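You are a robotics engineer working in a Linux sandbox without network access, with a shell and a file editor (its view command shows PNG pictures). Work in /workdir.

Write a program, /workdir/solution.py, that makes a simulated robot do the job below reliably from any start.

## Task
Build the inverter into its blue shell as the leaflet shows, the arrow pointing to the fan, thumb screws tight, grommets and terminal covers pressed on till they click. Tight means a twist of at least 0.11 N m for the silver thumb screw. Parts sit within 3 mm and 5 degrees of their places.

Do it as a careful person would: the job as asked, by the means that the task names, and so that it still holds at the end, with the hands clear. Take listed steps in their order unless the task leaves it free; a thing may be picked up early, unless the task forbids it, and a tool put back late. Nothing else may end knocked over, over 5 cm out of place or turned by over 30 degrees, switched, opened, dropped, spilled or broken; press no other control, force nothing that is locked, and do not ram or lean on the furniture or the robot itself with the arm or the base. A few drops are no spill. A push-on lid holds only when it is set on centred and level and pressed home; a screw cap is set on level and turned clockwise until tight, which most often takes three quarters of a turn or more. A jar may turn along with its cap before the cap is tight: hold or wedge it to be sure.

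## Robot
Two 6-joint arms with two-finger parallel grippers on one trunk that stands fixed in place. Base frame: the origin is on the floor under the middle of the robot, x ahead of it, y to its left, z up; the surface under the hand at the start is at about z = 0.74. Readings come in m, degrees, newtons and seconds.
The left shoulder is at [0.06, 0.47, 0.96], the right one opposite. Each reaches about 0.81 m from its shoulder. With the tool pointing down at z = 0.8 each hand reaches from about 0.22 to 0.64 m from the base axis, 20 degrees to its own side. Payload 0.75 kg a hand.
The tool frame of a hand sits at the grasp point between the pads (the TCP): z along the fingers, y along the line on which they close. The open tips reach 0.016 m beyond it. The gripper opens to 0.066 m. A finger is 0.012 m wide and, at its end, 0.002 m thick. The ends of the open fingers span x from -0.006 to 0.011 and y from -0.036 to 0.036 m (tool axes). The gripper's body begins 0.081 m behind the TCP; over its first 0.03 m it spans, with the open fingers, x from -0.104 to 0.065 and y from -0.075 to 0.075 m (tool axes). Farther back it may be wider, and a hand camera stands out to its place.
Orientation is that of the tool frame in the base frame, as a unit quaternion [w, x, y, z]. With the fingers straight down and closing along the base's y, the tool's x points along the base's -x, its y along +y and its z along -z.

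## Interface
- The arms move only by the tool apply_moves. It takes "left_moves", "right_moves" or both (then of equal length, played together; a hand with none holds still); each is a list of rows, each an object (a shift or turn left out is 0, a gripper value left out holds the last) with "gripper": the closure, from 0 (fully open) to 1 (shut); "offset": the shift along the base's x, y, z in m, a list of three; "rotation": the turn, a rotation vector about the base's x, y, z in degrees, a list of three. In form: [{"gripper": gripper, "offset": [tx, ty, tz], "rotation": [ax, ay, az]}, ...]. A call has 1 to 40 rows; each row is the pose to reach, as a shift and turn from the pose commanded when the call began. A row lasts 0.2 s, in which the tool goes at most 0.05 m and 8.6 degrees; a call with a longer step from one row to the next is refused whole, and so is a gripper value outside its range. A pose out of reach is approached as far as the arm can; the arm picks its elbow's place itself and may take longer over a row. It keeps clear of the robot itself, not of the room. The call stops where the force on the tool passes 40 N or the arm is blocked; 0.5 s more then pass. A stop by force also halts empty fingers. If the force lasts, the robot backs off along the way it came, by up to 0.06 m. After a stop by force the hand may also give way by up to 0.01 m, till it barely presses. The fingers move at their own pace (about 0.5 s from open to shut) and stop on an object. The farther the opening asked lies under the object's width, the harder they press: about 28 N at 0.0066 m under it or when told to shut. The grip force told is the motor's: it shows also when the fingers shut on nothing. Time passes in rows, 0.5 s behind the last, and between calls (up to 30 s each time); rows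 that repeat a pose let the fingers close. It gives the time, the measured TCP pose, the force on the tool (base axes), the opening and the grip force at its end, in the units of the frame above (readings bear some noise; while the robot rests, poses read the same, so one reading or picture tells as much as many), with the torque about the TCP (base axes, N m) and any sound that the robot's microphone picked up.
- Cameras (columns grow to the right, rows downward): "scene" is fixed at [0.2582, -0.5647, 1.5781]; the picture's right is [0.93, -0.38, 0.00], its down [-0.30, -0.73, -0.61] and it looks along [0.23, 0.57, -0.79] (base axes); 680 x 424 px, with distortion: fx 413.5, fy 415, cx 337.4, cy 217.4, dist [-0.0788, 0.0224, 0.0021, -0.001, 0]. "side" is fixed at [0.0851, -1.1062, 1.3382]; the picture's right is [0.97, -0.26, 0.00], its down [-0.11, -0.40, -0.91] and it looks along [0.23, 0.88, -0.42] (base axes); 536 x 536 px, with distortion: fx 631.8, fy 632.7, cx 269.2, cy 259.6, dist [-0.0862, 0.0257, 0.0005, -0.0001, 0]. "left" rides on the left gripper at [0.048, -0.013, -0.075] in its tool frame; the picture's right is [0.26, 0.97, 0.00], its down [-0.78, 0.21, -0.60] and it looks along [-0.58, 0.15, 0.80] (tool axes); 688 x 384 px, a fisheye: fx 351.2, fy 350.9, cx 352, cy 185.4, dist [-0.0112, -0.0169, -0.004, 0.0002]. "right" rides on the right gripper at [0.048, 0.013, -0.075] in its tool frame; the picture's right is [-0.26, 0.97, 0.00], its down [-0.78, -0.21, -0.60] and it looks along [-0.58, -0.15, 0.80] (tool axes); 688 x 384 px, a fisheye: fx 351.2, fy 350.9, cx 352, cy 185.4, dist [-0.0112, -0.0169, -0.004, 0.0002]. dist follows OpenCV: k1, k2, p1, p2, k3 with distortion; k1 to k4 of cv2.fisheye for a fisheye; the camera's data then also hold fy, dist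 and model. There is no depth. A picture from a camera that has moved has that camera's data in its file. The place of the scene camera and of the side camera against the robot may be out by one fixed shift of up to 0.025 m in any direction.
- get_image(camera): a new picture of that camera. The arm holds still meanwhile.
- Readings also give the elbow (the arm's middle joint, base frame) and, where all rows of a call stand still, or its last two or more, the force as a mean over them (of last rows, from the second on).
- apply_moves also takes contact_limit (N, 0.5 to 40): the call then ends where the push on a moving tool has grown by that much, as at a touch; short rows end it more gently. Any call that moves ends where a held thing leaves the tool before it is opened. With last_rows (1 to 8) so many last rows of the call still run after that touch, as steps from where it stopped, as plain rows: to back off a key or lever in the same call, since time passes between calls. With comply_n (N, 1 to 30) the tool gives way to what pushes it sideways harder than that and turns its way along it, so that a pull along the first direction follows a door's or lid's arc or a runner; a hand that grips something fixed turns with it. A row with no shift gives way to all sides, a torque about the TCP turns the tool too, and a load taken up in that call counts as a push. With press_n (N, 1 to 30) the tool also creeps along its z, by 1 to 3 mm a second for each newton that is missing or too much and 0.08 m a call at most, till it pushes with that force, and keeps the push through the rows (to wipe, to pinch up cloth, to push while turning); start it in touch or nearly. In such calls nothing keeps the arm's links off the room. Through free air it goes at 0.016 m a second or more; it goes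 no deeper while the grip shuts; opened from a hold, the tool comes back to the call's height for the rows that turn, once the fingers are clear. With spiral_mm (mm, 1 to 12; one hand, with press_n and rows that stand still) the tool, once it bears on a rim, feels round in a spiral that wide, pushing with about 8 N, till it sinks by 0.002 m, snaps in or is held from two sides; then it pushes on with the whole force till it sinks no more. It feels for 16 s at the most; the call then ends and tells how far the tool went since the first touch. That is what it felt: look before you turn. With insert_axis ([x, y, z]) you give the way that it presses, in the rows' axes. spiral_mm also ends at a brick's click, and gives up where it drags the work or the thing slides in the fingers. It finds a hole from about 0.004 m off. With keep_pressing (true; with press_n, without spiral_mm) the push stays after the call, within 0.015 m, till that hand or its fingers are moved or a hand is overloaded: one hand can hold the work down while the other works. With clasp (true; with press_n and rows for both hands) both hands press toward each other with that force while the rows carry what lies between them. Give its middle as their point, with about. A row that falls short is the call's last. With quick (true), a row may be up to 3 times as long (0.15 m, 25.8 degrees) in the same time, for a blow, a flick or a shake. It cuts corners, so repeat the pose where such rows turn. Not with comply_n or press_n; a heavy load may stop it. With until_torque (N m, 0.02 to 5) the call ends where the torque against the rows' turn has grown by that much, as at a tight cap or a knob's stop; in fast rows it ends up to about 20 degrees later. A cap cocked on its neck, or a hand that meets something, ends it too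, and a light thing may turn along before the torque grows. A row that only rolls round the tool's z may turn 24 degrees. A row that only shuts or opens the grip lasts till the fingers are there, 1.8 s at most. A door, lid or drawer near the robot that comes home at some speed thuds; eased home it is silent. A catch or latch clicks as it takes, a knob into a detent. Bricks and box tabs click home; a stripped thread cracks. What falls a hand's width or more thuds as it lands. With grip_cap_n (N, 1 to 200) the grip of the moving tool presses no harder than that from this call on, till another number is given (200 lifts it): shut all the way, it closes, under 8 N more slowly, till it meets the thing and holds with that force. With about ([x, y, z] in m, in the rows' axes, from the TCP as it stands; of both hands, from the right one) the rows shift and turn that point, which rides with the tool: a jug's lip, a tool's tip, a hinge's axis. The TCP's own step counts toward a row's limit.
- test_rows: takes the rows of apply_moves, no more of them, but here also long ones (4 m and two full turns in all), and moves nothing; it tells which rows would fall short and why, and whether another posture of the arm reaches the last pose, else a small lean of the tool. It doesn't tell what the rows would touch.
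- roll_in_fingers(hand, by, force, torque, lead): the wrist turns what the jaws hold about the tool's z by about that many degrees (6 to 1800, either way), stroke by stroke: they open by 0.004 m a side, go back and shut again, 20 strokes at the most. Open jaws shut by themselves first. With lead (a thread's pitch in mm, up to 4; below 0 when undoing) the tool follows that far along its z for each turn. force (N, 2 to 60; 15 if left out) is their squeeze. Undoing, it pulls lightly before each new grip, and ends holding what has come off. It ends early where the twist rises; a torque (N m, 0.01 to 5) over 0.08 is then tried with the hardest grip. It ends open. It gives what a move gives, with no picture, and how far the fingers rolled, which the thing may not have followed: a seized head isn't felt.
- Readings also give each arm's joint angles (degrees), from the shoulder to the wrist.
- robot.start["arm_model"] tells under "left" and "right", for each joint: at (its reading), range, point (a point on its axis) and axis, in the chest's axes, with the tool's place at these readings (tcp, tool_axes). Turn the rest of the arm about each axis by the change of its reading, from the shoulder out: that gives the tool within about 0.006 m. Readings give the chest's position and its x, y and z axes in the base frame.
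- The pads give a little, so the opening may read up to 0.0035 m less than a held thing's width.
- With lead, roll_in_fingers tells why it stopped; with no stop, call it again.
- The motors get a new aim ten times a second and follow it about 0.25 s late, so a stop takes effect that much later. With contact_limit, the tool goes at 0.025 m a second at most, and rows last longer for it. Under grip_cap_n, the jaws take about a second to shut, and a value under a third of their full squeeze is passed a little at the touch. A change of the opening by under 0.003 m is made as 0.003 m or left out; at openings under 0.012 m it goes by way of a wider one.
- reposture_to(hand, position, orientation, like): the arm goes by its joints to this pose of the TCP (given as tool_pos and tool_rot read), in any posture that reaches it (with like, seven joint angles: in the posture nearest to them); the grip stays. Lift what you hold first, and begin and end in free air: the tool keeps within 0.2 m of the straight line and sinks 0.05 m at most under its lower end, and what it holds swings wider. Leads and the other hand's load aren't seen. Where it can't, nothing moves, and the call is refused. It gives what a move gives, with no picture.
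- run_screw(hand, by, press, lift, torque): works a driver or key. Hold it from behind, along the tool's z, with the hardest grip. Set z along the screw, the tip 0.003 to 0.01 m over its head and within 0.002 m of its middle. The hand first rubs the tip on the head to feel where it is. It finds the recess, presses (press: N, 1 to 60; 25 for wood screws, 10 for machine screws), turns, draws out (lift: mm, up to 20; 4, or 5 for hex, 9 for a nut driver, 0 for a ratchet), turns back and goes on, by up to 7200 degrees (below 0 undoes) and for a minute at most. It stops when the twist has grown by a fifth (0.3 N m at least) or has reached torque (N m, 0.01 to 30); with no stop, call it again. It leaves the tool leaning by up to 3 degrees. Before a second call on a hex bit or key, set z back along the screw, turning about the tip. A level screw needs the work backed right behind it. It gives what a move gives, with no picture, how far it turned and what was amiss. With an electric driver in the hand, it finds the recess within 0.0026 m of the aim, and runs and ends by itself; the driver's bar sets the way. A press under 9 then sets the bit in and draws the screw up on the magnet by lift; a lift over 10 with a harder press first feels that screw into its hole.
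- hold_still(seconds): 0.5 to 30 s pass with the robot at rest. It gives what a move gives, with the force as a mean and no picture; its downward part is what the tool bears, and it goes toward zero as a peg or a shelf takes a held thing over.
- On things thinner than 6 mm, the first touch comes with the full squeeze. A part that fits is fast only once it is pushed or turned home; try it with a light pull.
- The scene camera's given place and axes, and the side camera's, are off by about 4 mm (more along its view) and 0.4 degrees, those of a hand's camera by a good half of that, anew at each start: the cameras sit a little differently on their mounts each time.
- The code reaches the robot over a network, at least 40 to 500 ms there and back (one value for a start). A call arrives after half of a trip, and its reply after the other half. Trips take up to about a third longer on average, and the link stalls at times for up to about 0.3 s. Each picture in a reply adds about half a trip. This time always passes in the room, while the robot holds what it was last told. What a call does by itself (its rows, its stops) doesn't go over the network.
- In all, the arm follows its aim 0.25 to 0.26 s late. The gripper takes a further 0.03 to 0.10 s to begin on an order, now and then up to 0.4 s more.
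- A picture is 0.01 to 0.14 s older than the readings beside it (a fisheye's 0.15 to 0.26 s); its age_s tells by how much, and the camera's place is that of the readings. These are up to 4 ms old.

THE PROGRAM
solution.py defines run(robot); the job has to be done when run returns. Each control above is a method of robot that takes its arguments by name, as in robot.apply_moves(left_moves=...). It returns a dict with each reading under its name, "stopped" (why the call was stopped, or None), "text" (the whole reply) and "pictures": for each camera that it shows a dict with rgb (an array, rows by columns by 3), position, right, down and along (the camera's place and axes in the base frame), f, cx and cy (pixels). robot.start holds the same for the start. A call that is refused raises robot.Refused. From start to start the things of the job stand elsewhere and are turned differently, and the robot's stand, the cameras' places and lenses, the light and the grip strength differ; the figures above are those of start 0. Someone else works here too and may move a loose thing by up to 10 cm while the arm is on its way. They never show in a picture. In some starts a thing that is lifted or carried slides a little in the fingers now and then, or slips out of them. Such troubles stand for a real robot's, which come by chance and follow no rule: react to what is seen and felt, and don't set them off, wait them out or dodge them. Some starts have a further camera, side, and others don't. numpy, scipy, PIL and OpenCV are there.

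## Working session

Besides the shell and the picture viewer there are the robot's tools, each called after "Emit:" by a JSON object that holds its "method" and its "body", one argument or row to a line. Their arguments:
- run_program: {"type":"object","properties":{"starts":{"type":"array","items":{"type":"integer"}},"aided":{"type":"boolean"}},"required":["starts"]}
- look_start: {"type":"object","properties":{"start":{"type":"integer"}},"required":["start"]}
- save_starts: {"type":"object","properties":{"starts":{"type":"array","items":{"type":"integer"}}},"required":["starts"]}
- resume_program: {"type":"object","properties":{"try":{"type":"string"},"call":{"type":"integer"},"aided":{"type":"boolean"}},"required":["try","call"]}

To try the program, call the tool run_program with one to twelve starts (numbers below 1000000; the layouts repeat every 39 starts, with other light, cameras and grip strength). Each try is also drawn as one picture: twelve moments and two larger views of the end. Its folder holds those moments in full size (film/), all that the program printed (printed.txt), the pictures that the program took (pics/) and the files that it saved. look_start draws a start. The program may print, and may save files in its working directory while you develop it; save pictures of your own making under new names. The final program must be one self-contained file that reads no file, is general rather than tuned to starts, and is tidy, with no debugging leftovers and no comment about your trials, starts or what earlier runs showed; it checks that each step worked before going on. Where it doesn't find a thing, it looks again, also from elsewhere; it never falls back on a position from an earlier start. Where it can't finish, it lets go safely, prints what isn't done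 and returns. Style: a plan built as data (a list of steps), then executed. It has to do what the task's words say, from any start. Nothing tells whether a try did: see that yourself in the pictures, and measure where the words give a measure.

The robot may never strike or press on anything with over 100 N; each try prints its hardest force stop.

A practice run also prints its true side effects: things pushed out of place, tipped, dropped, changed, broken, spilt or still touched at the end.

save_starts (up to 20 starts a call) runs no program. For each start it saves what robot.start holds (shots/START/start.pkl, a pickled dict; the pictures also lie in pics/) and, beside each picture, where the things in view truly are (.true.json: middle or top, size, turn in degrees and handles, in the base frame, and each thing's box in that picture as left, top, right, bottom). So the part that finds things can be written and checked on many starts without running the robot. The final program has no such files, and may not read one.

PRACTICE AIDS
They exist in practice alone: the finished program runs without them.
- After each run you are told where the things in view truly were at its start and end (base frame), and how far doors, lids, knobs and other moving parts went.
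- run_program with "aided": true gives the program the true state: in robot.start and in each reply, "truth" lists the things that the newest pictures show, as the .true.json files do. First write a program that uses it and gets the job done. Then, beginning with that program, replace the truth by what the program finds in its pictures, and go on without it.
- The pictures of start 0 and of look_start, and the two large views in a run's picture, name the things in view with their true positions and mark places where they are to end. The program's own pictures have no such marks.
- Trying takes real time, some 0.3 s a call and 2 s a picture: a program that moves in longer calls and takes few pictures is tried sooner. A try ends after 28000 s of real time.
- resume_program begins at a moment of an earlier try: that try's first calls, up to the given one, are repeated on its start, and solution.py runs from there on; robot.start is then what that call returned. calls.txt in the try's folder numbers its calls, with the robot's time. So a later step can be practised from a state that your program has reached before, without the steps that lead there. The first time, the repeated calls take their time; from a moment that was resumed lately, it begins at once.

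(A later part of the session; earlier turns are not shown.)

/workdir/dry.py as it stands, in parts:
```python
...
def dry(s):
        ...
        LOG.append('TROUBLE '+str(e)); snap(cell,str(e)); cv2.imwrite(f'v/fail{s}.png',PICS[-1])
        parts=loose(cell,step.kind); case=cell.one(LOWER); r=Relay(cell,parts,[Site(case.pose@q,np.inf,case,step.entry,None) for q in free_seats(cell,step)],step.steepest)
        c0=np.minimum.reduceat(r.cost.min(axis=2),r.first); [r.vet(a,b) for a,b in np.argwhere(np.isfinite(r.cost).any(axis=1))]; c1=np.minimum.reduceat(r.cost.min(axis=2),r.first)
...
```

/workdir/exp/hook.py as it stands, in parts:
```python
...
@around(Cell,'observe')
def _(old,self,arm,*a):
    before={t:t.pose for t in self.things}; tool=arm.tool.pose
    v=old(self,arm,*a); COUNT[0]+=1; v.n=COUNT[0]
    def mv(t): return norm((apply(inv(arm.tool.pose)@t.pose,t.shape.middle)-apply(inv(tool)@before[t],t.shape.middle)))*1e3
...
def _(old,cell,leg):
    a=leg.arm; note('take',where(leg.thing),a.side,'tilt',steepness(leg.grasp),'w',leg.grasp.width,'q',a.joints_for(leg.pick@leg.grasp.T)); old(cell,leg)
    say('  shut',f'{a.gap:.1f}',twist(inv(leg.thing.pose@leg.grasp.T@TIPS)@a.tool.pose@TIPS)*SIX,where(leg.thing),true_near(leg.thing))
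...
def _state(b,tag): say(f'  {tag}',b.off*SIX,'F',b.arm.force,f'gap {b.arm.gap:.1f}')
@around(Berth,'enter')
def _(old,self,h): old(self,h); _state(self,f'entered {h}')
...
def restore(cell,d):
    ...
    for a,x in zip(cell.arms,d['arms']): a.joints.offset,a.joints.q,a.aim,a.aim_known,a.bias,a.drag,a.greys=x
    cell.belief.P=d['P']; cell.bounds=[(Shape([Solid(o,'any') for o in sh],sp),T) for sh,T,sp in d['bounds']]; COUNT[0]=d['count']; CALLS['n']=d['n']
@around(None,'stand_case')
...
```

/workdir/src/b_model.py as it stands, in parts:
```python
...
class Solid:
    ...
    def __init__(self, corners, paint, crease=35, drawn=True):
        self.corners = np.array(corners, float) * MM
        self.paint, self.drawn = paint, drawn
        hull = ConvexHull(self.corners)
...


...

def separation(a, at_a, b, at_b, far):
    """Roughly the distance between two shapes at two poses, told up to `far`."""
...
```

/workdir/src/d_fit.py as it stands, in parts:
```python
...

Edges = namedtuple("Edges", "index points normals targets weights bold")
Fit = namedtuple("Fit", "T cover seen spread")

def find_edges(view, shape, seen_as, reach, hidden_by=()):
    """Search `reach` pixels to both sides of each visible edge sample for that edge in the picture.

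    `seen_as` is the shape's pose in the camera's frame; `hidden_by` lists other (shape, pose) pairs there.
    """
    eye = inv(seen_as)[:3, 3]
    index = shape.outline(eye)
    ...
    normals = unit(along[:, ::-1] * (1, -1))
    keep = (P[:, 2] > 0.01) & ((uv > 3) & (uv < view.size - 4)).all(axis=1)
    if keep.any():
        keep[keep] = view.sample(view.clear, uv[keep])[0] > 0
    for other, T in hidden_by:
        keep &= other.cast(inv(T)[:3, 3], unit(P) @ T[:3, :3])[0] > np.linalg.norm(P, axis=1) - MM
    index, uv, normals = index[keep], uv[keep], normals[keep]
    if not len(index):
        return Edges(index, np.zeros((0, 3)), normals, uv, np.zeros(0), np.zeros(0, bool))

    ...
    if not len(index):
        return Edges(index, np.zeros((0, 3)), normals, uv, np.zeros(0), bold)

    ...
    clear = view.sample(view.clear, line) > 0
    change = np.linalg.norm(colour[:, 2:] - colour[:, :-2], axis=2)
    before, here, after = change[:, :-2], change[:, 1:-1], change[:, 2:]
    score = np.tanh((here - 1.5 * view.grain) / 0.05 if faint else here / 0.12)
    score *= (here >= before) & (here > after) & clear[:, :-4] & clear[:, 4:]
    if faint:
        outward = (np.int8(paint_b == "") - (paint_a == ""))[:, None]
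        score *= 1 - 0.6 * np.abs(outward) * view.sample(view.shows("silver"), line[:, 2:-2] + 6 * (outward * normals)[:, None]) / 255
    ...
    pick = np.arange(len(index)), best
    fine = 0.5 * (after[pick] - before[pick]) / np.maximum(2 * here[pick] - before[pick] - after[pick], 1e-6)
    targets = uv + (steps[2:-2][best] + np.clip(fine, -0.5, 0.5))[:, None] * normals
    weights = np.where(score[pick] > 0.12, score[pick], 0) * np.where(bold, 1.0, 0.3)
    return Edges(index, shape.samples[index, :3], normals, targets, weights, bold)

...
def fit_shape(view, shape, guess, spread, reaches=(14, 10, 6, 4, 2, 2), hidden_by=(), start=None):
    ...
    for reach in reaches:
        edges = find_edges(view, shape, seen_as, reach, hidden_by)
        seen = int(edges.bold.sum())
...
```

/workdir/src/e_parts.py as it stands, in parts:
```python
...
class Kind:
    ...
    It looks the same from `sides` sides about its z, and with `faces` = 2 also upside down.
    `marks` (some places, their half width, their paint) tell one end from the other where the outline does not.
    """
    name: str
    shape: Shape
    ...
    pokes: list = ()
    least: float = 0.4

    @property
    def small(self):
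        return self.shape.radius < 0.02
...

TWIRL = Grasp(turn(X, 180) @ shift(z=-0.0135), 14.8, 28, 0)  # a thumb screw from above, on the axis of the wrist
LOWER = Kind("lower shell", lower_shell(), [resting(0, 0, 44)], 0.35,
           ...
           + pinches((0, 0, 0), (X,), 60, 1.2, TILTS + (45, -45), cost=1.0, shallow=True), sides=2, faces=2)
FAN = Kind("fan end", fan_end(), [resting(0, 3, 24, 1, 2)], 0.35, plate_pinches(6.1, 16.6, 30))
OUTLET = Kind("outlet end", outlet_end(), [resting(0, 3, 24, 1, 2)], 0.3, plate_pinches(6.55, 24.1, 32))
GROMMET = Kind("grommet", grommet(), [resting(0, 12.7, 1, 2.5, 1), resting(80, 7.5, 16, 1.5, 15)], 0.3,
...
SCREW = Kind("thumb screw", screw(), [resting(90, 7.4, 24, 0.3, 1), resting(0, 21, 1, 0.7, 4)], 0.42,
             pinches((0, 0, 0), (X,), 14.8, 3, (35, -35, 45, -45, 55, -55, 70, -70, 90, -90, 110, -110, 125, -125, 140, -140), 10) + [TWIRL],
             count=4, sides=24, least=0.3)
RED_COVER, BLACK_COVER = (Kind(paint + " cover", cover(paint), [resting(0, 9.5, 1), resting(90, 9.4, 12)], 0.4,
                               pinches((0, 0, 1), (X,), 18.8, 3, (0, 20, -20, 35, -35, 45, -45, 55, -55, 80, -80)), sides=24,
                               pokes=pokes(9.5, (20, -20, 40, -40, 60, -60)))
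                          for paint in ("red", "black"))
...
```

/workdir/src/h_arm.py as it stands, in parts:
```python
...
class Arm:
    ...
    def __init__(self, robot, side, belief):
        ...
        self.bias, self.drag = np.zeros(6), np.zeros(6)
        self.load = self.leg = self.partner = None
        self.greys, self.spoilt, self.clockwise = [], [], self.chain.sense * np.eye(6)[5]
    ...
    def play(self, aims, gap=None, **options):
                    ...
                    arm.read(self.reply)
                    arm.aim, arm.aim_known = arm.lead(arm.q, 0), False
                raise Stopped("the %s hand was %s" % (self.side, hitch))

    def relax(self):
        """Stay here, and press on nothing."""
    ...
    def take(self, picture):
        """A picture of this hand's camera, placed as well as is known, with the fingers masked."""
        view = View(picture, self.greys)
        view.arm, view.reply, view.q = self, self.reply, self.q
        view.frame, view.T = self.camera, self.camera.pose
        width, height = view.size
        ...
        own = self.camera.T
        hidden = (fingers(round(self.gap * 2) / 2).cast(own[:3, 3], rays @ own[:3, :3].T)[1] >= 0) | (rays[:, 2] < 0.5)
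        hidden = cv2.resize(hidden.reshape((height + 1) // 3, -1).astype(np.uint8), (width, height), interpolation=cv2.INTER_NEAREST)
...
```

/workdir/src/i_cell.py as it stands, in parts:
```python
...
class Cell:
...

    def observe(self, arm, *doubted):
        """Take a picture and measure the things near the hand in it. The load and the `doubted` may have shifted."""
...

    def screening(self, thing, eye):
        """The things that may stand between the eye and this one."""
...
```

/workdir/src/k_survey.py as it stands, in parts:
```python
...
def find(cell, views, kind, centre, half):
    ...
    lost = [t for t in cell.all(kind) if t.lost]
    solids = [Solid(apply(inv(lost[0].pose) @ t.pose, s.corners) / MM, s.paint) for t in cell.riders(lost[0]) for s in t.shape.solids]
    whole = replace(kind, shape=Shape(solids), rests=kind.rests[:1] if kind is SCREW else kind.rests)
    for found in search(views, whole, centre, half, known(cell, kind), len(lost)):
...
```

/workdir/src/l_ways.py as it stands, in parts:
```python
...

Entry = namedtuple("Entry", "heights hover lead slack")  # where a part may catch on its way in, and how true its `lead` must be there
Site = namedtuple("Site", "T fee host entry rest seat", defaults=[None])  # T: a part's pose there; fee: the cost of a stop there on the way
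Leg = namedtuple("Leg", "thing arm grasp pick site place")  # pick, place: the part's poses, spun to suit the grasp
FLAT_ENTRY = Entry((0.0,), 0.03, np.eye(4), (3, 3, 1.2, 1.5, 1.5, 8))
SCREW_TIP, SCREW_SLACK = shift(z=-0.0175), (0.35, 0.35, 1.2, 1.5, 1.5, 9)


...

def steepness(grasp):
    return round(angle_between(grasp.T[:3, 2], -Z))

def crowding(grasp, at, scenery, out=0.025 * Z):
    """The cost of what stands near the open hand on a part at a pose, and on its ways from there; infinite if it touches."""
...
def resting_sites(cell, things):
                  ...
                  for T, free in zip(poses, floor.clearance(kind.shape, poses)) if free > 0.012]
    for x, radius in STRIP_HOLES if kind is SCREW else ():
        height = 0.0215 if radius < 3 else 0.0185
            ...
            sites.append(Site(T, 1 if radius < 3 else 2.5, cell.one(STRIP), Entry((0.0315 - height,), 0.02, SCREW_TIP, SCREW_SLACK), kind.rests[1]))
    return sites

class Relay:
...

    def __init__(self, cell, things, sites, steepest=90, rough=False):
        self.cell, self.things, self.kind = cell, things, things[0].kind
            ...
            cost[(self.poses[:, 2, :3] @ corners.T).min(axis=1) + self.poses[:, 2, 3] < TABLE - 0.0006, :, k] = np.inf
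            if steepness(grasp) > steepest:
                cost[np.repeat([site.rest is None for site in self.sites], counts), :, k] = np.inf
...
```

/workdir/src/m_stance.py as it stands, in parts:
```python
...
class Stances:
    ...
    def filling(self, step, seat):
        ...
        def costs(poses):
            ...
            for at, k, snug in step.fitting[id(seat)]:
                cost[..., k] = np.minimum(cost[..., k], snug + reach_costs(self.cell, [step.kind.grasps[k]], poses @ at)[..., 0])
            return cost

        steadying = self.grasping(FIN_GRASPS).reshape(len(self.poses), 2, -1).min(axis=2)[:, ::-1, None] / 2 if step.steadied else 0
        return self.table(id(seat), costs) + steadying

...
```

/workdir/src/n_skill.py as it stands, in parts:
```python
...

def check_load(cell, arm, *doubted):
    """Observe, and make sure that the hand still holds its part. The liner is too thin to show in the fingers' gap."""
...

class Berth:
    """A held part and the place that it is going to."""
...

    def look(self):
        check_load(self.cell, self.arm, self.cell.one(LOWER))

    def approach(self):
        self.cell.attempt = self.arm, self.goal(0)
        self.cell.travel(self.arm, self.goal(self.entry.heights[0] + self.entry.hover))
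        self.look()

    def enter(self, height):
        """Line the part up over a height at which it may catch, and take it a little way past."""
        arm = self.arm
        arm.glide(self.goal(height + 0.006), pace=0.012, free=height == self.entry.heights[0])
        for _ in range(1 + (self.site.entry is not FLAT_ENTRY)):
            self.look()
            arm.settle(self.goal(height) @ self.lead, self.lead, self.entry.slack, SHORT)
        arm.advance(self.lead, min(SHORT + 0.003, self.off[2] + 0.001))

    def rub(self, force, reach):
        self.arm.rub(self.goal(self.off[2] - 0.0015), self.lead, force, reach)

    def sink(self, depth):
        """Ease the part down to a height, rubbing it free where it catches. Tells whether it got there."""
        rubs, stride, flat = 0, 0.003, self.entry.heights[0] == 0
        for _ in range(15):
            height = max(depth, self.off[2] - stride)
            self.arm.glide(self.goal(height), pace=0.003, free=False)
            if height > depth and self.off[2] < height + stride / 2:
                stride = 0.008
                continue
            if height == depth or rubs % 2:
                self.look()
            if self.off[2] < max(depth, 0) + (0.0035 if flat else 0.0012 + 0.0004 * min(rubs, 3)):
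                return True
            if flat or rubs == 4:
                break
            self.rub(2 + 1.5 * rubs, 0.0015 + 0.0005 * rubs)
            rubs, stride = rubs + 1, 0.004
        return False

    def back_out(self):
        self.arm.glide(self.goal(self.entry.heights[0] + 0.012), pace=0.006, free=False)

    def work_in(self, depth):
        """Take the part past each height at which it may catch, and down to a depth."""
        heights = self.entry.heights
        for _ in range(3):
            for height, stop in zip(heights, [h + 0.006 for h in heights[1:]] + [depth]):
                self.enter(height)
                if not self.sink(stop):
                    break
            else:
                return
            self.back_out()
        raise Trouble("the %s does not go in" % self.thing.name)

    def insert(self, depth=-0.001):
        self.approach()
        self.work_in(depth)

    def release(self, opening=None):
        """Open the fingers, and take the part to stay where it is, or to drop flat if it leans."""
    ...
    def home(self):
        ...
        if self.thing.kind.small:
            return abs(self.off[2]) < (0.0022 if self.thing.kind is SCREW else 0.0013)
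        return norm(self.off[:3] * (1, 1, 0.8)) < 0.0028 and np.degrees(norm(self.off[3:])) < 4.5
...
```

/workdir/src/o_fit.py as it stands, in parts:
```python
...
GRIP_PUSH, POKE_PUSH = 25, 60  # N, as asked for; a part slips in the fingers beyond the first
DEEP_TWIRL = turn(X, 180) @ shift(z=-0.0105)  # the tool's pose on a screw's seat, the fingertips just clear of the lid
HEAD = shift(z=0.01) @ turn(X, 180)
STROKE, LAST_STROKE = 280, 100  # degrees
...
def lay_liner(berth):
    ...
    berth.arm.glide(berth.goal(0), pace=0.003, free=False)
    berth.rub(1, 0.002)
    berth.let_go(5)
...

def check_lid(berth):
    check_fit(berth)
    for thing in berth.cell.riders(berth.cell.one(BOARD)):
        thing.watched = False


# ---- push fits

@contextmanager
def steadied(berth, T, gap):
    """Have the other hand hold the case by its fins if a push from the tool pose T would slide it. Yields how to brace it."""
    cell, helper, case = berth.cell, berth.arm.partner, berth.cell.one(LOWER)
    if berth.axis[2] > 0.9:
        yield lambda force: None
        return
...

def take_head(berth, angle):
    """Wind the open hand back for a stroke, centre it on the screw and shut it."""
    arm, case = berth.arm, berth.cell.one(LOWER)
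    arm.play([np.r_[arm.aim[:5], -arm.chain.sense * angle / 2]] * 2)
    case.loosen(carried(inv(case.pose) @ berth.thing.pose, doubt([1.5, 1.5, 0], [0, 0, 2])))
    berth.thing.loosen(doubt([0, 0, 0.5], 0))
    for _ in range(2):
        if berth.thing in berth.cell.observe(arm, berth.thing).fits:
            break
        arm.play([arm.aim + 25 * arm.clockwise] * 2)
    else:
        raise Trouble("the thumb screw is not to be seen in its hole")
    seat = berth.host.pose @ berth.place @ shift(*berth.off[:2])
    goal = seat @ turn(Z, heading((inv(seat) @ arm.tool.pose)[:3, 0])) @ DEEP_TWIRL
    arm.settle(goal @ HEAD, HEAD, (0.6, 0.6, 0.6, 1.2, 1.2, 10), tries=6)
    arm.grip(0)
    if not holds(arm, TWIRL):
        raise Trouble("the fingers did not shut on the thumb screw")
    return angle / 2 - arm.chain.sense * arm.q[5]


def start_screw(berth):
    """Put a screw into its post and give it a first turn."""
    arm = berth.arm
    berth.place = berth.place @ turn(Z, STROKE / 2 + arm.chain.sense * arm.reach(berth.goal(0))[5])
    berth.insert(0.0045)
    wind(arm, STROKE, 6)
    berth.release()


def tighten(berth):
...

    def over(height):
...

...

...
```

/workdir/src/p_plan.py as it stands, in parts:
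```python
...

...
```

```bash
cd /workdir && grep -h "!!" runs/035_*/log.txt | sed -E 's/[0-9.]+/N/g' | cut -c1-200 | sort | uniq -c | sort -rn | head -14; cat ed.py; cat mock.py | cut -c1-220
```

```text
     20    !! N heard: snap
      7    !! N stopped in row N (left hand): the held thing left the tool; the commanded pose is now the measured one
      4    !! N stopped in row N (right hand): the held thing left the tool; the commanded pose is now the measured one
      3    !! N right hand out of reach, approached as far as the arm can: row N (row N: the arm would meet the robot's body; short by N m and N degrees)
      3    !! N heard: thud
      2    !! N stopped in row N (right hand): the force on the tool passed its limit at N N (the readings are from after the stop); the commanded pose is now the measured one
      1    !! N right hand out of reach, approached as far as the arm can: row N (row N: joint N at its end (N is at the shoulder); short by N m and N degrees)
      1    !! N heard: thud, thud, thud
      1    !! N heard: snap | stopped in row N (right hand): the force on the tool passed its limit at N N (the readings are from after the stop); the commanded pose is now the measured one
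      1    !! N heard: snap | stopped in row N (left hand): the force on the tool passed its limit at N N (the readings are from after the stop); the commanded pose is now the measured one
def sub(f,a,b,n=1):
    f='/workdir/src/'+f+'.py' if '/' not in f and '.' not in f else f
    s=open(f).read(); assert a in s,(f,a); assert n!=1 or s.count(a)==1,(f,a,s.count(a)); open(f,'w').write(s.replace(a,b))
def cut(f,a,b,new):
    f='/workdir/src/'+f+'.py' if '/' not in f and '.' not in f else f
    s=open(f).read(); i=s.index(a); j=s.index(b,i+1) if b else len(s); open(f,'w').write(s[:i]+new+s[j:])
"""mock.py START [fault-rate]: run solution.py on an ideal robot, with no real vision, to catch plain errors"""
import os,sys,pickle,types,time,tempfile
os.environ["OMP_NUM_THREADS"]=os.environ["OPENBLAS_NUM_THREADS"]="1"
sys.path.insert(0,'/workdir'); S=int(sys.argv[1]); RATE=float(sys.argv[2]) if len(sys.argv)>2 else 0
import dry; ref=dry.make(S); os.makedirs('/tmp/mock',exist_ok=True); os.chdir('/tmp/mock')
src=open('/workdir/solution.py').read(); cutat=src.find('import pickle,time as _time'); G={'__name__':'sol'}
exec(compile(src[:cutat] if cutat>0 else src,'solution.py','exec'),G)
import numpy as np
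g=types.SimpleNamespace(**G); rng=np.random.default_rng(S); KIND={k.name:k for k in G.values() if isinstance(k,g.Kind)}; ST={}
class Robot:
    class Refused(Exception): pass
    def __init__(s):
        s.start=pickle.load(open(f'/workdir/shots/{S}/start.pkl','rb')); s.t=0; s.ch={k:g.Chain(k) for k in('left','right')}
        s.q={k:np.delete(s.start[k+'_joint angles'],2) for k in s.ch}; s.cmd={k:s.ch[k].forward(s.q[k]) for k in s.ch}; s.gap={k:66. for k in s.ch}; s.turned=0
    def reply(s,text=''):
        r=dict(time=s.t,stopped=None,text=text,pictures=s.start['pictures'])
        for k,c in s.ch.items():
            T=c.forward(s.q[k]); x,y,z,w=g.Rotation.from_matrix(T[:3,:3]).as_quat()
            r.update({k+'_tool_pos':T[:3,3],k+'_tool_rot':[w,x,y,z],k+'_joint angles':np.insert(s.q[k],2,0),k+'_finger_gap':s.gap[k]/1e3,k+'_contact_force':[0,0,0],k+'_moment':[0,0,.16*(s.turned>900)]})
        return r
    def go(s,k,T):
        a=s.ch[k].inverse(T)
        if np.isnan(a[0]): return 'hand out of reach'
        s.cmd[k]=T; s.q[k]=a+g.lag(s.ch[k],a)[0]+rng.normal(size=6)*.03; return ''
    def apply_moves(s,**kw):
        (key,rows),=[(a,b) for a,b in kw.items() if a.endswith('_moves')]; k=key[:-6]; T0=s.cmd[k]; last=T0; assert 0<len(rows)<=40; q5=s.q[k][5]
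        for r in rows:
            T=g.pose(T0[:3,3]+r['offset'],g.untwist(np.r_[0,0,0,np.radians(r['rotation'])])[:3,:3]@T0[:3,:3]); v=g.twist(g.inv(last)@T); last=T
            assert g.norm(v[:3])<=.05 and np.degrees(g.norm(v[3:]))<=(24 if g.norm(v[:5])<1e-5 else 8.6),v
        text=s.go(k,T); s.t+=.2*len(rows)+.8
        if s.gap[k]<15: s.turned+=abs(s.q[k][5]-q5)*(len(rows)<20 and g.norm(T[:3,3]-T0[:3,3])<.001)
        if 'gripper' in rows[-1]: s.gap[k]=66*(1-rows[-1]['gripper']); s.gap[k]=s.gap[k] or ST.get('w',0)
        f=sys._getframe(); names=[]
        while f: names.append(f.f_code.co_name); f=f.f_back
        if 'start_screw' in names: s.turned=0
        if 'press' in names and 'poke' in names: text+='heard a click'
        r=s.reply(text)
        if rng.random()<RATE: r['stopped']='stopped by chance'; s.cmd[k]=s.ch[k].forward(s.q[k]-g.lag(s.ch[k],s.q[k])[0])
        return r
    def reposture_to(s,hand,position,orientation,like):
        w,x,y,z=orientation; s.t+=3; return s.reply(s.go(hand,g.pose(position,g.Rotation.from_quat([x,y,z,w]).as_matrix())))
    def get_image(s,camera): s.t+=.5; return s.reply()
def survey(cell):
    for t in ref.things:
        k=KIND[t.name]; cell.add(k).lie(t.pose,k.rests[[r is t.rest for r in t.kind.rests].index(True)],1,1)
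    cell.bounds=ref.bounds
def measure(view,frame,shape,*a,**k):
    if getattr(frame,'seat',None) is not None and frame.name=='thumb screw' and R.turned>900: frame.T[2,3]=frame.seat[2,3]
    return g.Fit(frame.pose,1.,100,None),rng.random()>RATE
def find(cell,views,kind,*a):
    for t in cell.all(kind):
        if t.lost: t.lie(*ST[t],1,1)
    return True
def close_in(cell,leg,old=G['close_in']):
    ST['w']=(leg.grasp.width or 14)-.8
    if leg.thing.rest: ST[leg.thing]=leg.thing.pose,leg.thing.rest
    old(cell,leg)
def lose(self,old=g.Thing.lose):
    if self.rest and not self.parent: ST[self]=self.pose,self.rest
    old(self)
def yielding(self,force,point,old=g.Arm.yielding): return old(self,force,point)*.05
G.update(survey=survey,measure=measure,find=find,close_in=close_in); g.Thing.lose=lose; g.Arm.yielding=yielding
g.Chart.share=lambda self,*a,**k: np.ones(self.points.shape[:2],np.float32)
def take(self,picture):
    v=g.View(picture); v.arm,v.reply,v.q,v.frame,v.T=self,self.reply,self.q,self.camera,self.camera.pose; return v
g.Arm.take=take
if cutat>0:
    exec(compile('\n'*src[:cutat].count('\n')+src[cutat:],'solution.py','exec'),G); G['pickle']=types.SimpleNamespace(dump=lambda *a:0,load=pickle.load); G['LIMIT']=1e9
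    if os.environ.get('ALL'): G['SKIP']={}
R=Robot(); t0=time.time(); G['run'](R); print(f'mock {S}: robot {R.t:.0f} s, real {time.time()-t0:.0f} s')
```

```bash
cd /workdir && cat > /tmp/e1.py <<'E'
from ed import *
sub('b_model','''def separation(a, at_a''','''class Face(Shape):
    """A plain round face at a height on a thing's z, or a round hole in a plain surface."""

    def __init__(self, radius, height, hole=False):
        super().__init__([lathe((0, 0, 0), [(height - 0.01, radius), (height, radius)], "any")])
        a = np.radians(np.arange(0, 360, 6))
        self.rim, self.hole = np.c_[radius * np.cos(a), radius * np.sin(a), np.full(len(a), height)] * MM, hole


def joined(things):
    """The shape that some things make together, in the frame of the first."""
    return Shape([Solid(apply(inv(things[0].pose) @ t.pose, s.corners) / MM, s.paint, s.crease, s.drawn) for t in things for s in t.kind.shape.solids],
                 things[0].shape.spacing / MM)


def separation(a, at_a''')
sub('b_model','self.paint, self.drawn = paint, drawn','self.paint, self.crease, self.drawn = paint, crease, drawn')
sub('d_fit','''    for other, T in hidden_by:
        keep &= other.cast(inv(T)[:3, 3], unit(P) @ T[:3, :3])[0] > np.linalg.norm(P, axis=1) - MM
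    index, uv''','''    index, uv''')
sub('d_fit','''    keep = (P[:, 2] > 0.01) & ((uv > 3) & (uv < view.size - 4)).all(axis=1)
''','''    keep = in_sight(view, P, hidden_by)
''')
sub('d_fit','''def find_edges(view''','''def in_sight(view, P, hidden_by):
    """Which of some points in the camera's frame show in the picture, given (shape, pose) pairs there that may hide them."""
    uv = view.pixels(P)
    seen = (P[:, 2] > 0.01) & ((uv > 3) & (uv < view.size - 4)).all(axis=1)
    for other, T in hidden_by:
        seen &= other.cast(inv(T)[:3, 3], unit(P) @ T[:3, :3])[0] > np.linalg.norm(P, axis=1) - MM
    return seen


def changes(colour):
    """How fast the colour changes along lines of pixels, where that is at a peak, and by what part of a pixel the peak lies off."""
    change = np.linalg.norm(colour[:, 2:] - colour[:, :-2], axis=2)
    before, here, after = change[:, :-2], change[:, 1:-1], change[:, 2:]
    return here * (here >= before) * (here > after), np.clip(0.5 * (after - before) / np.maximum(2 * here - before - after, 1e-6), -0.5, 0.5)


def find_rim(view, face, seen_as, reach, hidden_by=()):
    """Find a face's rim as the first edge that is met from its plain side."""
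    P = apply(seen_as, face.rim)
    uv = view.pixels(P)
    along, spokes = (np.roll(uv, -1, axis=0) - np.roll(uv, 1, axis=0)) / 2, uv - uv.mean(axis=0)
    normals = unit(along[:, ::-1] * (1, -1))
    sizes = (spokes * normals).sum(axis=1)
    normals *= np.sign(sizes)[:, None] * (-1 if face.hole else 1)
    steps = np.arange(-int(np.clip(0.8 * np.abs(sizes).min() + 20 * face.hole, 3, reach + 5)), reach + 4)
    line = uv[:, None] + steps[:, None] * normals[:, None]
    peaks, fine = changes(np.mean([view.sample(view.colour, line + k * along[:, None]) for k in (-1, 0, 1)], axis=0))
    peaks *= peaks > np.maximum(view.grain + 0.02, 0.15 * peaks.max(axis=1, keepdims=True))
    first = np.arange(len(uv)), (peaks > 0).argmax(axis=1)
    targets = uv + (steps[2:-2][first[1]] + fine[first])[:, None] * normals
    keep = in_sight(view, P, hidden_by)
    return Edges(face.rim[keep], normals[keep], targets[keep], np.tanh(peaks[first] / 0.1)[keep], np.ones(keep.sum(), bool))


def find_edges(view''')
sub('d_fit','"Edges", "index points','"Edges", "points')
sub('d_fit','''    """Search `reach` pixels to both sides of each visible edge sample for that edge in the picture.

    `seen_as` is the shape's pose in the camera's frame; `hidden_by` lists other (shape, pose) pairs there.
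    """
''','''    """Search `reach` pixels to both sides of each visible edge of a shape, whose pose in the camera's frame is `seen_as`."""
''')
sub('d_fit','Edges(index, np.zeros((0, 3)), normals, uv, np.zeros(0), np.zeros(0, bool))','Edges(P[:0], normals, uv, np.zeros(0), np.zeros(0, bool))')
sub('d_fit','Edges(index, np.zeros((0, 3)), normals, uv, np.zeros(0), bold)','Edges(P[:0], normals, uv, np.zeros(0), bold)')
cut('d_fit','    change = np.linalg.norm(colour[:, 2:] - colour[:, :-2], axis=2)\n    before, here, after = change[:, :-2], change[:, 1:-1], change[:, 2:]\n    score','    if faint:\n','''    peaks, fine = changes(colour)
    score = np.tanh((peaks - 1.5 * view.grain) / 0.05 if faint else peaks / 0.12) * ((peaks > 0) & clear[:, :-4] & clear[:, 4:])
''')
cut('d_fit','    fine = 0.5 * (after[pick]','    weights = np.where','    targets = uv + (steps[2:-2][best] + fine[pick])[:, None] * normals\n')
sub('d_fit','Edges(index, shape.samples[index, :3]','Edges(shape.samples[index, :3]')
sub('d_fit','edges = find_edges(view, shape, seen_as, reach, hidden_by)','edges = (find_rim if isinstance(shape, Face) else find_edges)(view, shape, seen_as, reach, hidden_by)')

sub('e_parts','''    `marks` (some places, their half width, their paint) tell one end from the other where the outline does not.
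''','''    `marks` (some places, their half width, their paint) tell one end from the other where the outline does not.
    `face` is all that can be trusted of a shiny thing seen end on, whose sides mirror what is round it.
''')
sub('e_parts','''    least: float = 0.4
''','''    least: float = 0.4
    face: Face = None
''')
sub('e_parts','TWIRL = Grasp(turn(X, 180) @ shift(z=-0.0135), 14.8, 28, 0)','TWIRL = Grasp(turn(X, 180) @ shift(z=-0.0108), 14.8, 28, 0)')
sub('e_parts','''(35, -35, 45, -45, 55, -55, 70, -70, 90, -90, 110, -110, 125, -125, 140, -140), 10) + [TWIRL],
             count=4, sides=24, least=0.3)''','''(0, 20, 35, -35, 45, -45, 55, -55, 70, -70, 90, -90, 110, -110, 125, -125, 140, -140), 10),
             count=4, sides=24, least=0.3, face=Face(7.15, 4.5))''')
sub('e_parts','pokes=pokes(9.5, (20, -20, 40, -40, 60, -60)))','pokes=pokes(9.5, (20, -20, 40, -40, 60, -60)), face=Face(9.3, 9.5))')
sub('e_parts','plate_pinches(6.1, 16.6, 30))','plate_pinches(6.1, 16.6, 30), least=0.3)')
sub('e_parts','plate_pinches(6.55, 24.1, 32))','plate_pinches(6.55, 24.1, 32), least=0.3)')

cut('i_cell','    def observe(self, arm, *doubted):','    def screening(','''    def observe(self, arm, *doubted, only=None):
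        """Take a picture and measure the things near the hand in it. The load and the `doubted` may have shifted."""
        view = arm.take(arm.picture())
        self.measure_in(view, only or self.things, doubted)
        return view

    def measure_in(self, view, things, doubted=()):
        eye, load = view.frame.pose[:3, 3], view.arm.load
        view.fits, view.missed = {}, {}
        for thing in sorted(things, key=lambda t: (t is not load, t not in doubted, -t.shape.radius)):
            ray, size = thing.middle - eye, thing.shape.radius
            if thing.watched and norm(ray) < 0.3 + size and angle_between(ray, view.T[:3, 2]) < 60 + np.degrees(size / norm(ray)):
                jolt = carried(inv(thing.T), SLIP) if thing is load else thing.play() if thing in doubted or thing.kind is LOWER else None
                least = thing.kind.least + (0.15 if jolt is None and thing.kind.small else 0)
                screens = self.screening(thing, eye)
                aspects = [(thing.shape, screens, least)]
                if thing.kind.face and angle_between(-ray, thing.pose[:3, 2]) < 50:
                    whole = thing is not load and (thing.kind is not SCREW or thing.rest is not None and thing.rest.lying)
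                    aspects = [(thing.kind.face, screens + [(view.fingers, view.arm.tool.pose)], 0.55)] + aspects * whole
                for aspect in aspects:
                    fit, believed = measure(view, thing, *aspect, jolt=jolt)
                    if believed:
                        break
                (view.fits if believed else view.missed)[thing] = fit

''')
sub('h_arm','''        view.arm, view.reply, view.q = self, self.reply, self.q
''','''        view.arm, view.reply, view.q, view.fingers = self, self.reply, self.q, fingers(round(self.gap * 2) / 2)
''')
sub('h_arm','hidden = (fingers(round(self.gap * 2) / 2).cast(','hidden = (view.fingers.cast(')
sub('k_survey','''    solids = [Solid(apply(inv(lost[0].pose) @ t.pose, s.corners) / MM, s.paint) for t in cell.riders(lost[0]) for s in t.shape.solids]
    whole = replace(kind, shape=Shape(solids), rests''','''    whole = replace(kind, shape=joined(cell.riders(lost[0])), rests''')

cut('l_ways','Entry = namedtuple','Site = namedtuple','''@dataclass(frozen=True)
class Entry:
    """The `heights` at which a part may catch on its way in, and how true its `lead` must be there (`slack`, in mm and degrees).

    `rubs` are the forces and reaches with which it may be worked free. A narrow `hole` is looked for on its own.
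    """
    heights: tuple
    hover: float
    lead: np.ndarray
    slack: tuple
    rubs: tuple = ((2, 1.5), (3.5, 2), (5, 2.5), (6.5, 3))
    hole: Face = None


def screw_entry(height, radius):
    """For a screw whose tip enters a hole when the screw is that high (mm) over its place."""
    return Entry((height * MM,), 0.02, shift(z=-0.0175), (0.3, 0.3, 1.2, 1.5, 1.5, 9), ((1, 1), (2, 1.5)), Face(radius, height - 17.5, hole=True))


''')
sub('l_ways','''(3, 3, 1.2, 1.5, 1.5, 8))
SCREW_TIP, SCREW_SLACK = shift(z=-0.0175), (0.35, 0.35, 1.2, 1.5, 1.5, 9)
''','''(3, 3, 1.2, 1.5, 1.5, 8), rubs=())
STRIP_ENTRY = screw_entry(10, 2.5)
''')
cut('l_ways','    for x, radius in STRIP_HOLES if kind','    return sites','''    for x, _ in STRIP_HOLES[:4] if kind is SCREW else ():
        T = cell.one(STRIP).pose @ shift(x * MM, 0, 0.0215)
        if all(norm((t.pose - T)[:2, 3]) > 0.012 for t in cell.things if t.kind.small):
            sites.append(Site(T, 3, cell.one(STRIP), STRIP_ENTRY, kind.rests[1]))
''')
cut('l_ways','def steepness(','def crowding(','''def slant(grasp):
    """By how many degrees a grasp leans about its closing line; above zero, the camera comes over the part's top."""
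    return round(np.degrees(np.arctan2(grasp.T[2, 0], -grasp.T[2, 2])))


''')
sub('l_ways','sites, steepest=90, rough=False','sites, slants=(-90, 90), rough=False')
sub('l_ways','if steepness(grasp) > steepest:','if not slants[0] <= slant(grasp) <= slants[1]:')
sub('n_skill','step.steepest','step.slants')
sub('p_plan','`steepest` limits the grasp\'s tilt; `steadied` asks for the other hand on the case.','`slants` limits the grasp\'s tilt; `steadied` asks for the other hand on the case;\n    `finish` is a grasp that has to be within reach in the seat afterwards.')
sub('p_plan','    steepest: int = 90\n    steadied: bool = False\n','    slants: tuple = (-90, 90)\n    steadied: bool = False\n    finish: Grasp = None\n')
sub('p_plan','if steepness(grasp) <= self.steepest and','if self.slants[0] <= slant(grasp) <= self.slants[1] and')
sub('p_plan','press_home, steepest=30','press_home, slants=(-30, 30)')
sub('p_plan','Entry((0.029,), 0.03, np.eye(4), (0.6, 0.35, 1.2, 1, 0.5, 0.25))','Entry((0.029, 0), 0.03, np.eye(4), (0.45, 0.35, 1.2, 1, 0.5, 0.25))')
sub('p_plan','Entry((0.01,), 0.025, SCREW_TIP, (0.35, 0.35, 1.2, 1, 1, 9)), start_screw, tighten, steepest=0)','screw_entry(9.9, 2.6), stand_screw, tighten, slants=(0, 55), finish=TWIRL)')
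sub('m_stance','''snug + reach_costs(self.cell, [step.kind.grasps[k]], poses @ at)[..., 0])
            return cost
''','''snug + reach_costs(self.cell, [step.kind.grasps[k]], poses @ at)[..., 0])
            if step.finish:
                cost += np.min([reach_costs(self.cell, [step.finish], poses @ at) for at in spins(seat, 3)], axis=(0, 2))[..., None]
            return cost
''')

cut('n_skill','def check_load(','class Berth','''def check_load(cell, arm, *doubted, alone=False):
    """Observe, and make sure that the hand still holds its part. The liner is too thin to show in the fingers' gap."""
    thing = arm.load
    view = cell.observe(arm, *doubted, only=[thing] * alone)
    gone = thing.kind is LINER and thing not in view.fits and np.percentile(Chart(thing.middle, 0.025, MM).share([view], "pale"), 80) < 0.4
    if gone or not holds(arm, arm.leg.grasp):
        arm.drop()
        raise Trouble("the %s has left the fingers" % thing.name)
    return view


''')
sub('h_arm','''    @property
    def touches(self):''','''    def drop(self):
        """Give the load up for lost."""
        self.load.lose()
        self.unload()
        self.grip(self.leg.grasp.opening)

    @property
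    def touches(self):''')
sub('h_arm','''                    arm.aim, arm.aim_known = arm.lead(arm.q, 0), False
''','''                    arm.aim, arm.aim_known = arm.lead(arm.q, 0), False
                if self.load and "left the tool" in hitch:
                    self.drop()
''')
cut('n_skill','    def look(self):','    def enter(','''    def look(self):
        """Measure the load, and what is round it unless that would upset the aim at a hole."""
        return check_load(self.cell, self.arm, self.cell.one(LOWER), alone=self.entry.hole is not None)

    def approach(self):
        self.cell.attempt = self.arm, self.goal(0)
        self.cell.travel(self.arm, self.goal(self.entry.heights[0] + self.entry.hover))
        check_load(self.cell, self.arm, self.cell.one(LOWER))

    def aim(self):
        """Look at the entry's hole from where the hand does not hide it, and move the place to where it shows."""
        arm, thing, hole = self.arm, self.thing, self.entry.hole
        over = self.goal(self.entry.heights[0] + 0.014)
        round_it = apply(self.host.pose @ self.place, hole.rim * (2, 2, 1))

        def shows(T):
            camera = inv(T @ arm.camera.T)
            return in_sight(last, apply(camera, round_it), [(last.fingers, camera @ T), (thing.shape, camera @ T @ thing.T)]).all()

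        last, steps = arm.view, sorted(itertools.product(np.arange(-24, 25, 4) * MM, repeat=2), key=norm)
        arm.glide(next(filter(shows, (pose((*step, 0)) @ over for step in steps)), over), pace=0.012)
        view = check_load(self.cell, arm, self.cell.one(LOWER))
        if thing not in view.fits or angle_between((arm.leg.grasp.T @ thing.T)[:3, 2], Z) > 8:
            raise Trouble("the %s has turned in the fingers" % thing.name)
        fit = fit_shape(view, hole, self.host.pose @ self.place, doubt([2, 2, 0.01], 0.01), (10, 6, 4, 2, 2))
        if fit.cover < 0.7:
            raise Trouble("the hole for the %s is not to be seen" % thing.name)
        self.place = inv(self.host.pose) @ fit.T

''')
sub('h_arm','''        view = View(picture, self.greys)
''','''        view = self.view = View(picture, self.greys)
''')
sub('h_arm','self.load = self.leg = self.partner = None','self.load = self.leg = self.partner = self.view = None')
cut('n_skill','    def sink(self, depth):','    def insert(','''    def sink(self, depth):
        """Ease the part down to a height, rubbing it free where it catches. Tells whether it got there."""
        rubs, stride = 0, 0.003
        for _ in range(15):
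            height = max(depth, self.off[2] - stride)
            if self.off[2] > max(depth, 0) + 0.001:
                self.arm.glide(self.goal(height), pace=0.003, free=False)
            if height > depth and self.off[2] < height + stride / 2:
                stride = 0.008
                continue
            if height == depth or rubs % 2:
                self.look()
            if self.off[2] < max(depth, 0) + (0.0012 + 0.0004 * min(rubs, 3) if self.entry.rubs else 0.0035):
                return True
            if rubs == len(self.entry.rubs):
                break
            self.rub(*self.entry.rubs[rubs])
            rubs, stride = rubs + 1, 0.004
        return False

    def back_out(self):
        self.arm.glide(self.goal(self.entry.heights[0] + 0.012), pace=0.006, free=False)

    def work_in(self, depth):
        """Take the part past each height at which it may catch, and down to a depth.

        The tip of a small part is hidden from the camera, so it is also tried to either side along the fingers' faces.
        """
        heights = self.entry.heights
        for aside in (0, 1.1, -1.1, 0, 2.2, -2.2) if self.thing.kind.small else (0, 0, 0):
            self.lean = shift(y=aside * MM)
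            if self.entry.hole:
                self.aim()
            for height, stop in zip(heights, [h + 0.006 for h in heights[1:]] + [depth]):
                self.enter(height)
                if not self.sink(stop):
                    break
            else:
                return
            self.back_out()
        raise Trouble("the %s does not go in" % self.thing.name)

''')
sub('n_skill','self.lead, force, reach)','self.lead, force, reach * MM)')
sub('o_fit','berth.rub(1, 0.002)','berth.rub(1, 2)')
sub('n_skill','(0.0022 if self.thing.kind is SCREW else 0.0013)','(0.003 if self.thing.kind is SCREW else 0.0013)')
cut('o_fit','def check_lid(','# ---- push fits','''def check_lid(berth):
    """The screws need the upper shell true over the posts. From here on, both shells are measured as one."""
    cell, case = berth.cell, berth.cell.one(LOWER)
    check_fit(berth)
    if abs(berth.off[0]) > 0.0014:
        berth.thing.seat = None
        raise Trouble("the upper shell's holes are off the posts")
    berth.thing.put(case, berth.place @ shift(x=berth.off[0]), doubt(0, 0))
    case.shape = joined([case, berth.thing])
    for thing in cell.riders(cell.one(BOARD)) + [berth.thing]:
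        thing.watched = False


''')
sub('o_fit','DEEP_TWIRL = turn(X, 180) @ shift(z=-0.0105)  # the tool\'s pose on a screw\'s seat, the fingertips just clear of the lid\n','')
cut('o_fit','def take_head(',None,'''def take_head(berth, angle):
    """Wind the open hand back for a stroke, centre it on the screw and shut it."""
    arm, case = berth.arm, berth.cell.one(LOWER)
    arm.play([np.r_[arm.aim[:5], -arm.chain.sense * angle / 2]] * 2)
    berth.thing.loosen(doubt([0.7, 0.7, 0.4], 0))
    for _ in range(3):
        if berth.thing in berth.cell.observe(arm, berth.thing, case).fits:
            break
        arm.play([arm.aim + 25 * arm.clockwise] * 2)
    else:
        raise Trouble("the thumb screw is not to be seen in its hole")
    arm.settle(twirl(berth, arm.tool.pose) @ HEAD, HEAD, (0.5, 0.5, 0.6, 1.2, 1.2, 10), tries=6)
    arm.grip(0)
    if not holds(arm, TWIRL):
        raise Trouble("the fingers did not shut on the thumb screw")
    return angle / 2 - arm.chain.sense * arm.q[5]


def twirl(berth, like):
    """The tool's pose on the head of a screw in its post, turned about the vertical like another pose."""
    return pose(berth.thing.pose[:3, 3]) @ turn(Z, heading(like[:3, 0])) @ TWIRL.T


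def stand_screw(berth):
    """Put a screw into its post, down to the thread."""
    berth.insert(0.0045)
    berth.let_go()


def tighten(berth):
    """Turn a screw, stroke by stroke, until it has stood a firm twist for a whole stroke and more."""
    cell, twists = berth.cell, [0] * 4
    poses = spins(pose(berth.thing.pose[:3, 3]), 6)
    costs = reach_costs(cell, [TWIRL], poses)[..., 0]
    k, side = np.unravel_index(costs.argmin(), costs.shape)
    arm = berth.arm = cell.arms[side]

    def tight():
        return sorted(twists[-4:])[1] > TIGHT

    over = arm.reach(poses[k] @ TWIRL.T @ shift(z=-0.035))
    cell.travel(arm, arm.pose_at(np.r_[over[:5], -arm.chain.sense * STROKE / 2]), TWIRL.opening)
    for short in (0.014, 0.002):
        sight(cell, arm, berth.thing)
        arm.glide(twirl(berth, arm.tool.pose) @ shift(z=-short), pace=0.006)
    try:
        for _ in range(20):
            angle = take_head(berth, STROKE if max(twists[-2:]) < TIGHT else LAST_STROKE)
            with suppress(Stopped):
                twists += wind(arm, angle, 2)
            arm.relax()
            arm.grip(TWIRL.opening)
            if tight():
                break
    finally:
        arm.grip(TWIRL.opening)
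        arm.draw_back(0.035)
    berth.confirm()
    if not (tight() and berth.home):
        raise Trouble("the thumb screw is not tight")
''')
sub('exp/hook.py',"steepness(leg.grasp)","slant(leg.grasp)")
sub('exp/hook.py',"v=old(self,arm,*a); COUNT","v=old(self,arm,*a,**k); COUNT")
sub('exp/hook.py',"def _(old,self,arm,*a):\n    before","def _(old,self,arm,*a,**k):\n    before")
sub('exp/hook.py',"    cell.belief.P=d['P'];","    up=cell.one(UPPER)\n    if up.seat is not None: up.T=up.seat@shift(x=twist(inv(up.seat)@up.T)[0]); up.watched=False; cell.one(LOWER).shape=joined([cell.one(LOWER),up])\n    cell.belief.P=d['P'];")
sub('exp/hook.py',"@around(Berth,'enter')","""@around(Berth,'aim')
def _(old,self):
    p=self.place; old(self); t=self.thing
    say('  aim',twist(inv(p)@self.place)[:2]*1e3,'inhand',twist(self.arm.leg.grasp.T@t.T)*SIX,where(t),true_near(t))
@around(Berth,'enter')""")
sub('mock.py',"if 'start_screw' in names","if 'stand_screw' in names")
sub('mock.py',"return v\n","v.fingers=g.fingers(13); self.view=v; return v\n")
sub('mock.py',"G.update(survey=survey,","G.update(fit_shape=lambda v,s,T,*a,**k:g.Fit(T,1.,60,None),survey=survey,")
E
PYTHONPATH=$PYTHONPATH:. python /tmp/e1.py && grep -n "steep" src/*.py dry.py; python build.py exp/hook.py && ALL=1 python mock.py 2 && grep "take scr\|bring scr" /tmp/mock/log.txt | cut -c1-140
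```

```text
dry.py:38:            LOG.append(f"{step.kind.name[:3] if not step.kind is SCREW else 'scr'}{leg.arm.side[0].upper()}{steepness(leg.grasp) or ''}"+(f":{a:.1f},{b:.1f}" if max(a,b)>1 else ''))
dry.py:44:        parts=loose(cell,step.kind); case=cell.one(LOWER); r=Relay(cell,parts,[Site(case.pose@q,np.inf,case,step.entry,None) for q in free_seats(cell,step)],step.steepest)
2916 lines
^^^^
  File "/workdir/mock.py", line 29, in apply_moves
    assert g.norm(v[:3])<=.05 and np.degrees(g.norm(v[3:]))<=(24 if g.norm(v[:5])<1e-5 else 8.6),v
           ^^^^^^^^^^^^^^^^^^^^^^^^^^^^^^^^^^^^^^^^^^^^^^^^^^^^^^^^^^^^^^^^^^^^^^^^^^^^^^^^^^^^^
AssertionError: [ 0.   0.   0.  -0.   0.   0.3]

mock 2: robot 1099 s, real 50 s
== t=295 c=159 cpu=24 take scr0[386. 107. 747.] y-93 t90 left tilt -90 w 14.8 q [47.2 43.9 81.6  0.  54.5 44.2]
== t=313 c=168 cpu=24 bring scr0 to bench [260.  -50.  747.4] q [  69.4   55.5   58.3   -0.    66.2 -110.6]
== t=336 c=180 cpu=26 take scr3[417. -40. 747.] y74 t90 right tilt -55 w 14.8 q [ 63.7  52.9  72.5 -42.8  56.1 -75.1]
== t=361 c=190 cpu=26 bring scr3 to strip [310.    3.  761.5] q [  43.4   55.7   74.3   61.    69.5 -125.2]
== t=677 c=364 cpu=39 take scr1[ 405. -182.  747.] y66 t90 right tilt -55 w 14.8 q [ 56.7  37.6 105.9 -54.   44.4 -56.8]
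== t=694 c=373 cpu=40 bring scr1 to strip [310.  -65.  761.5] q [  37.3   49.4   88.7   60.2   69.3 -134.9]
== t=888 c=480 cpu=48 take scr3[310.   3. 755.] y-135 t0 left tilt 0 w 14.8 q [  62.2   48.1   70.1    0.    61.9 -117.8]
== t=911 c=490 cpu=48 bring scr3 to seat [365.   50.5 808.5] q [53.6 42.1 71.7  0.  66.3 68.5]
== t=1030 c=559 cpu=51 take scr1[310. -65. 755.] y-135 t0 right tilt 0 w 14.8 q [ 58.8  39.3  87.4   0.   53.2 -76.2]
== t=1054 c=569 cpu=51 bring scr1 to seat [ 417.  -144.7  808.5] q [42.1 35.9 83.2 -0.  60.9 27.2]
```

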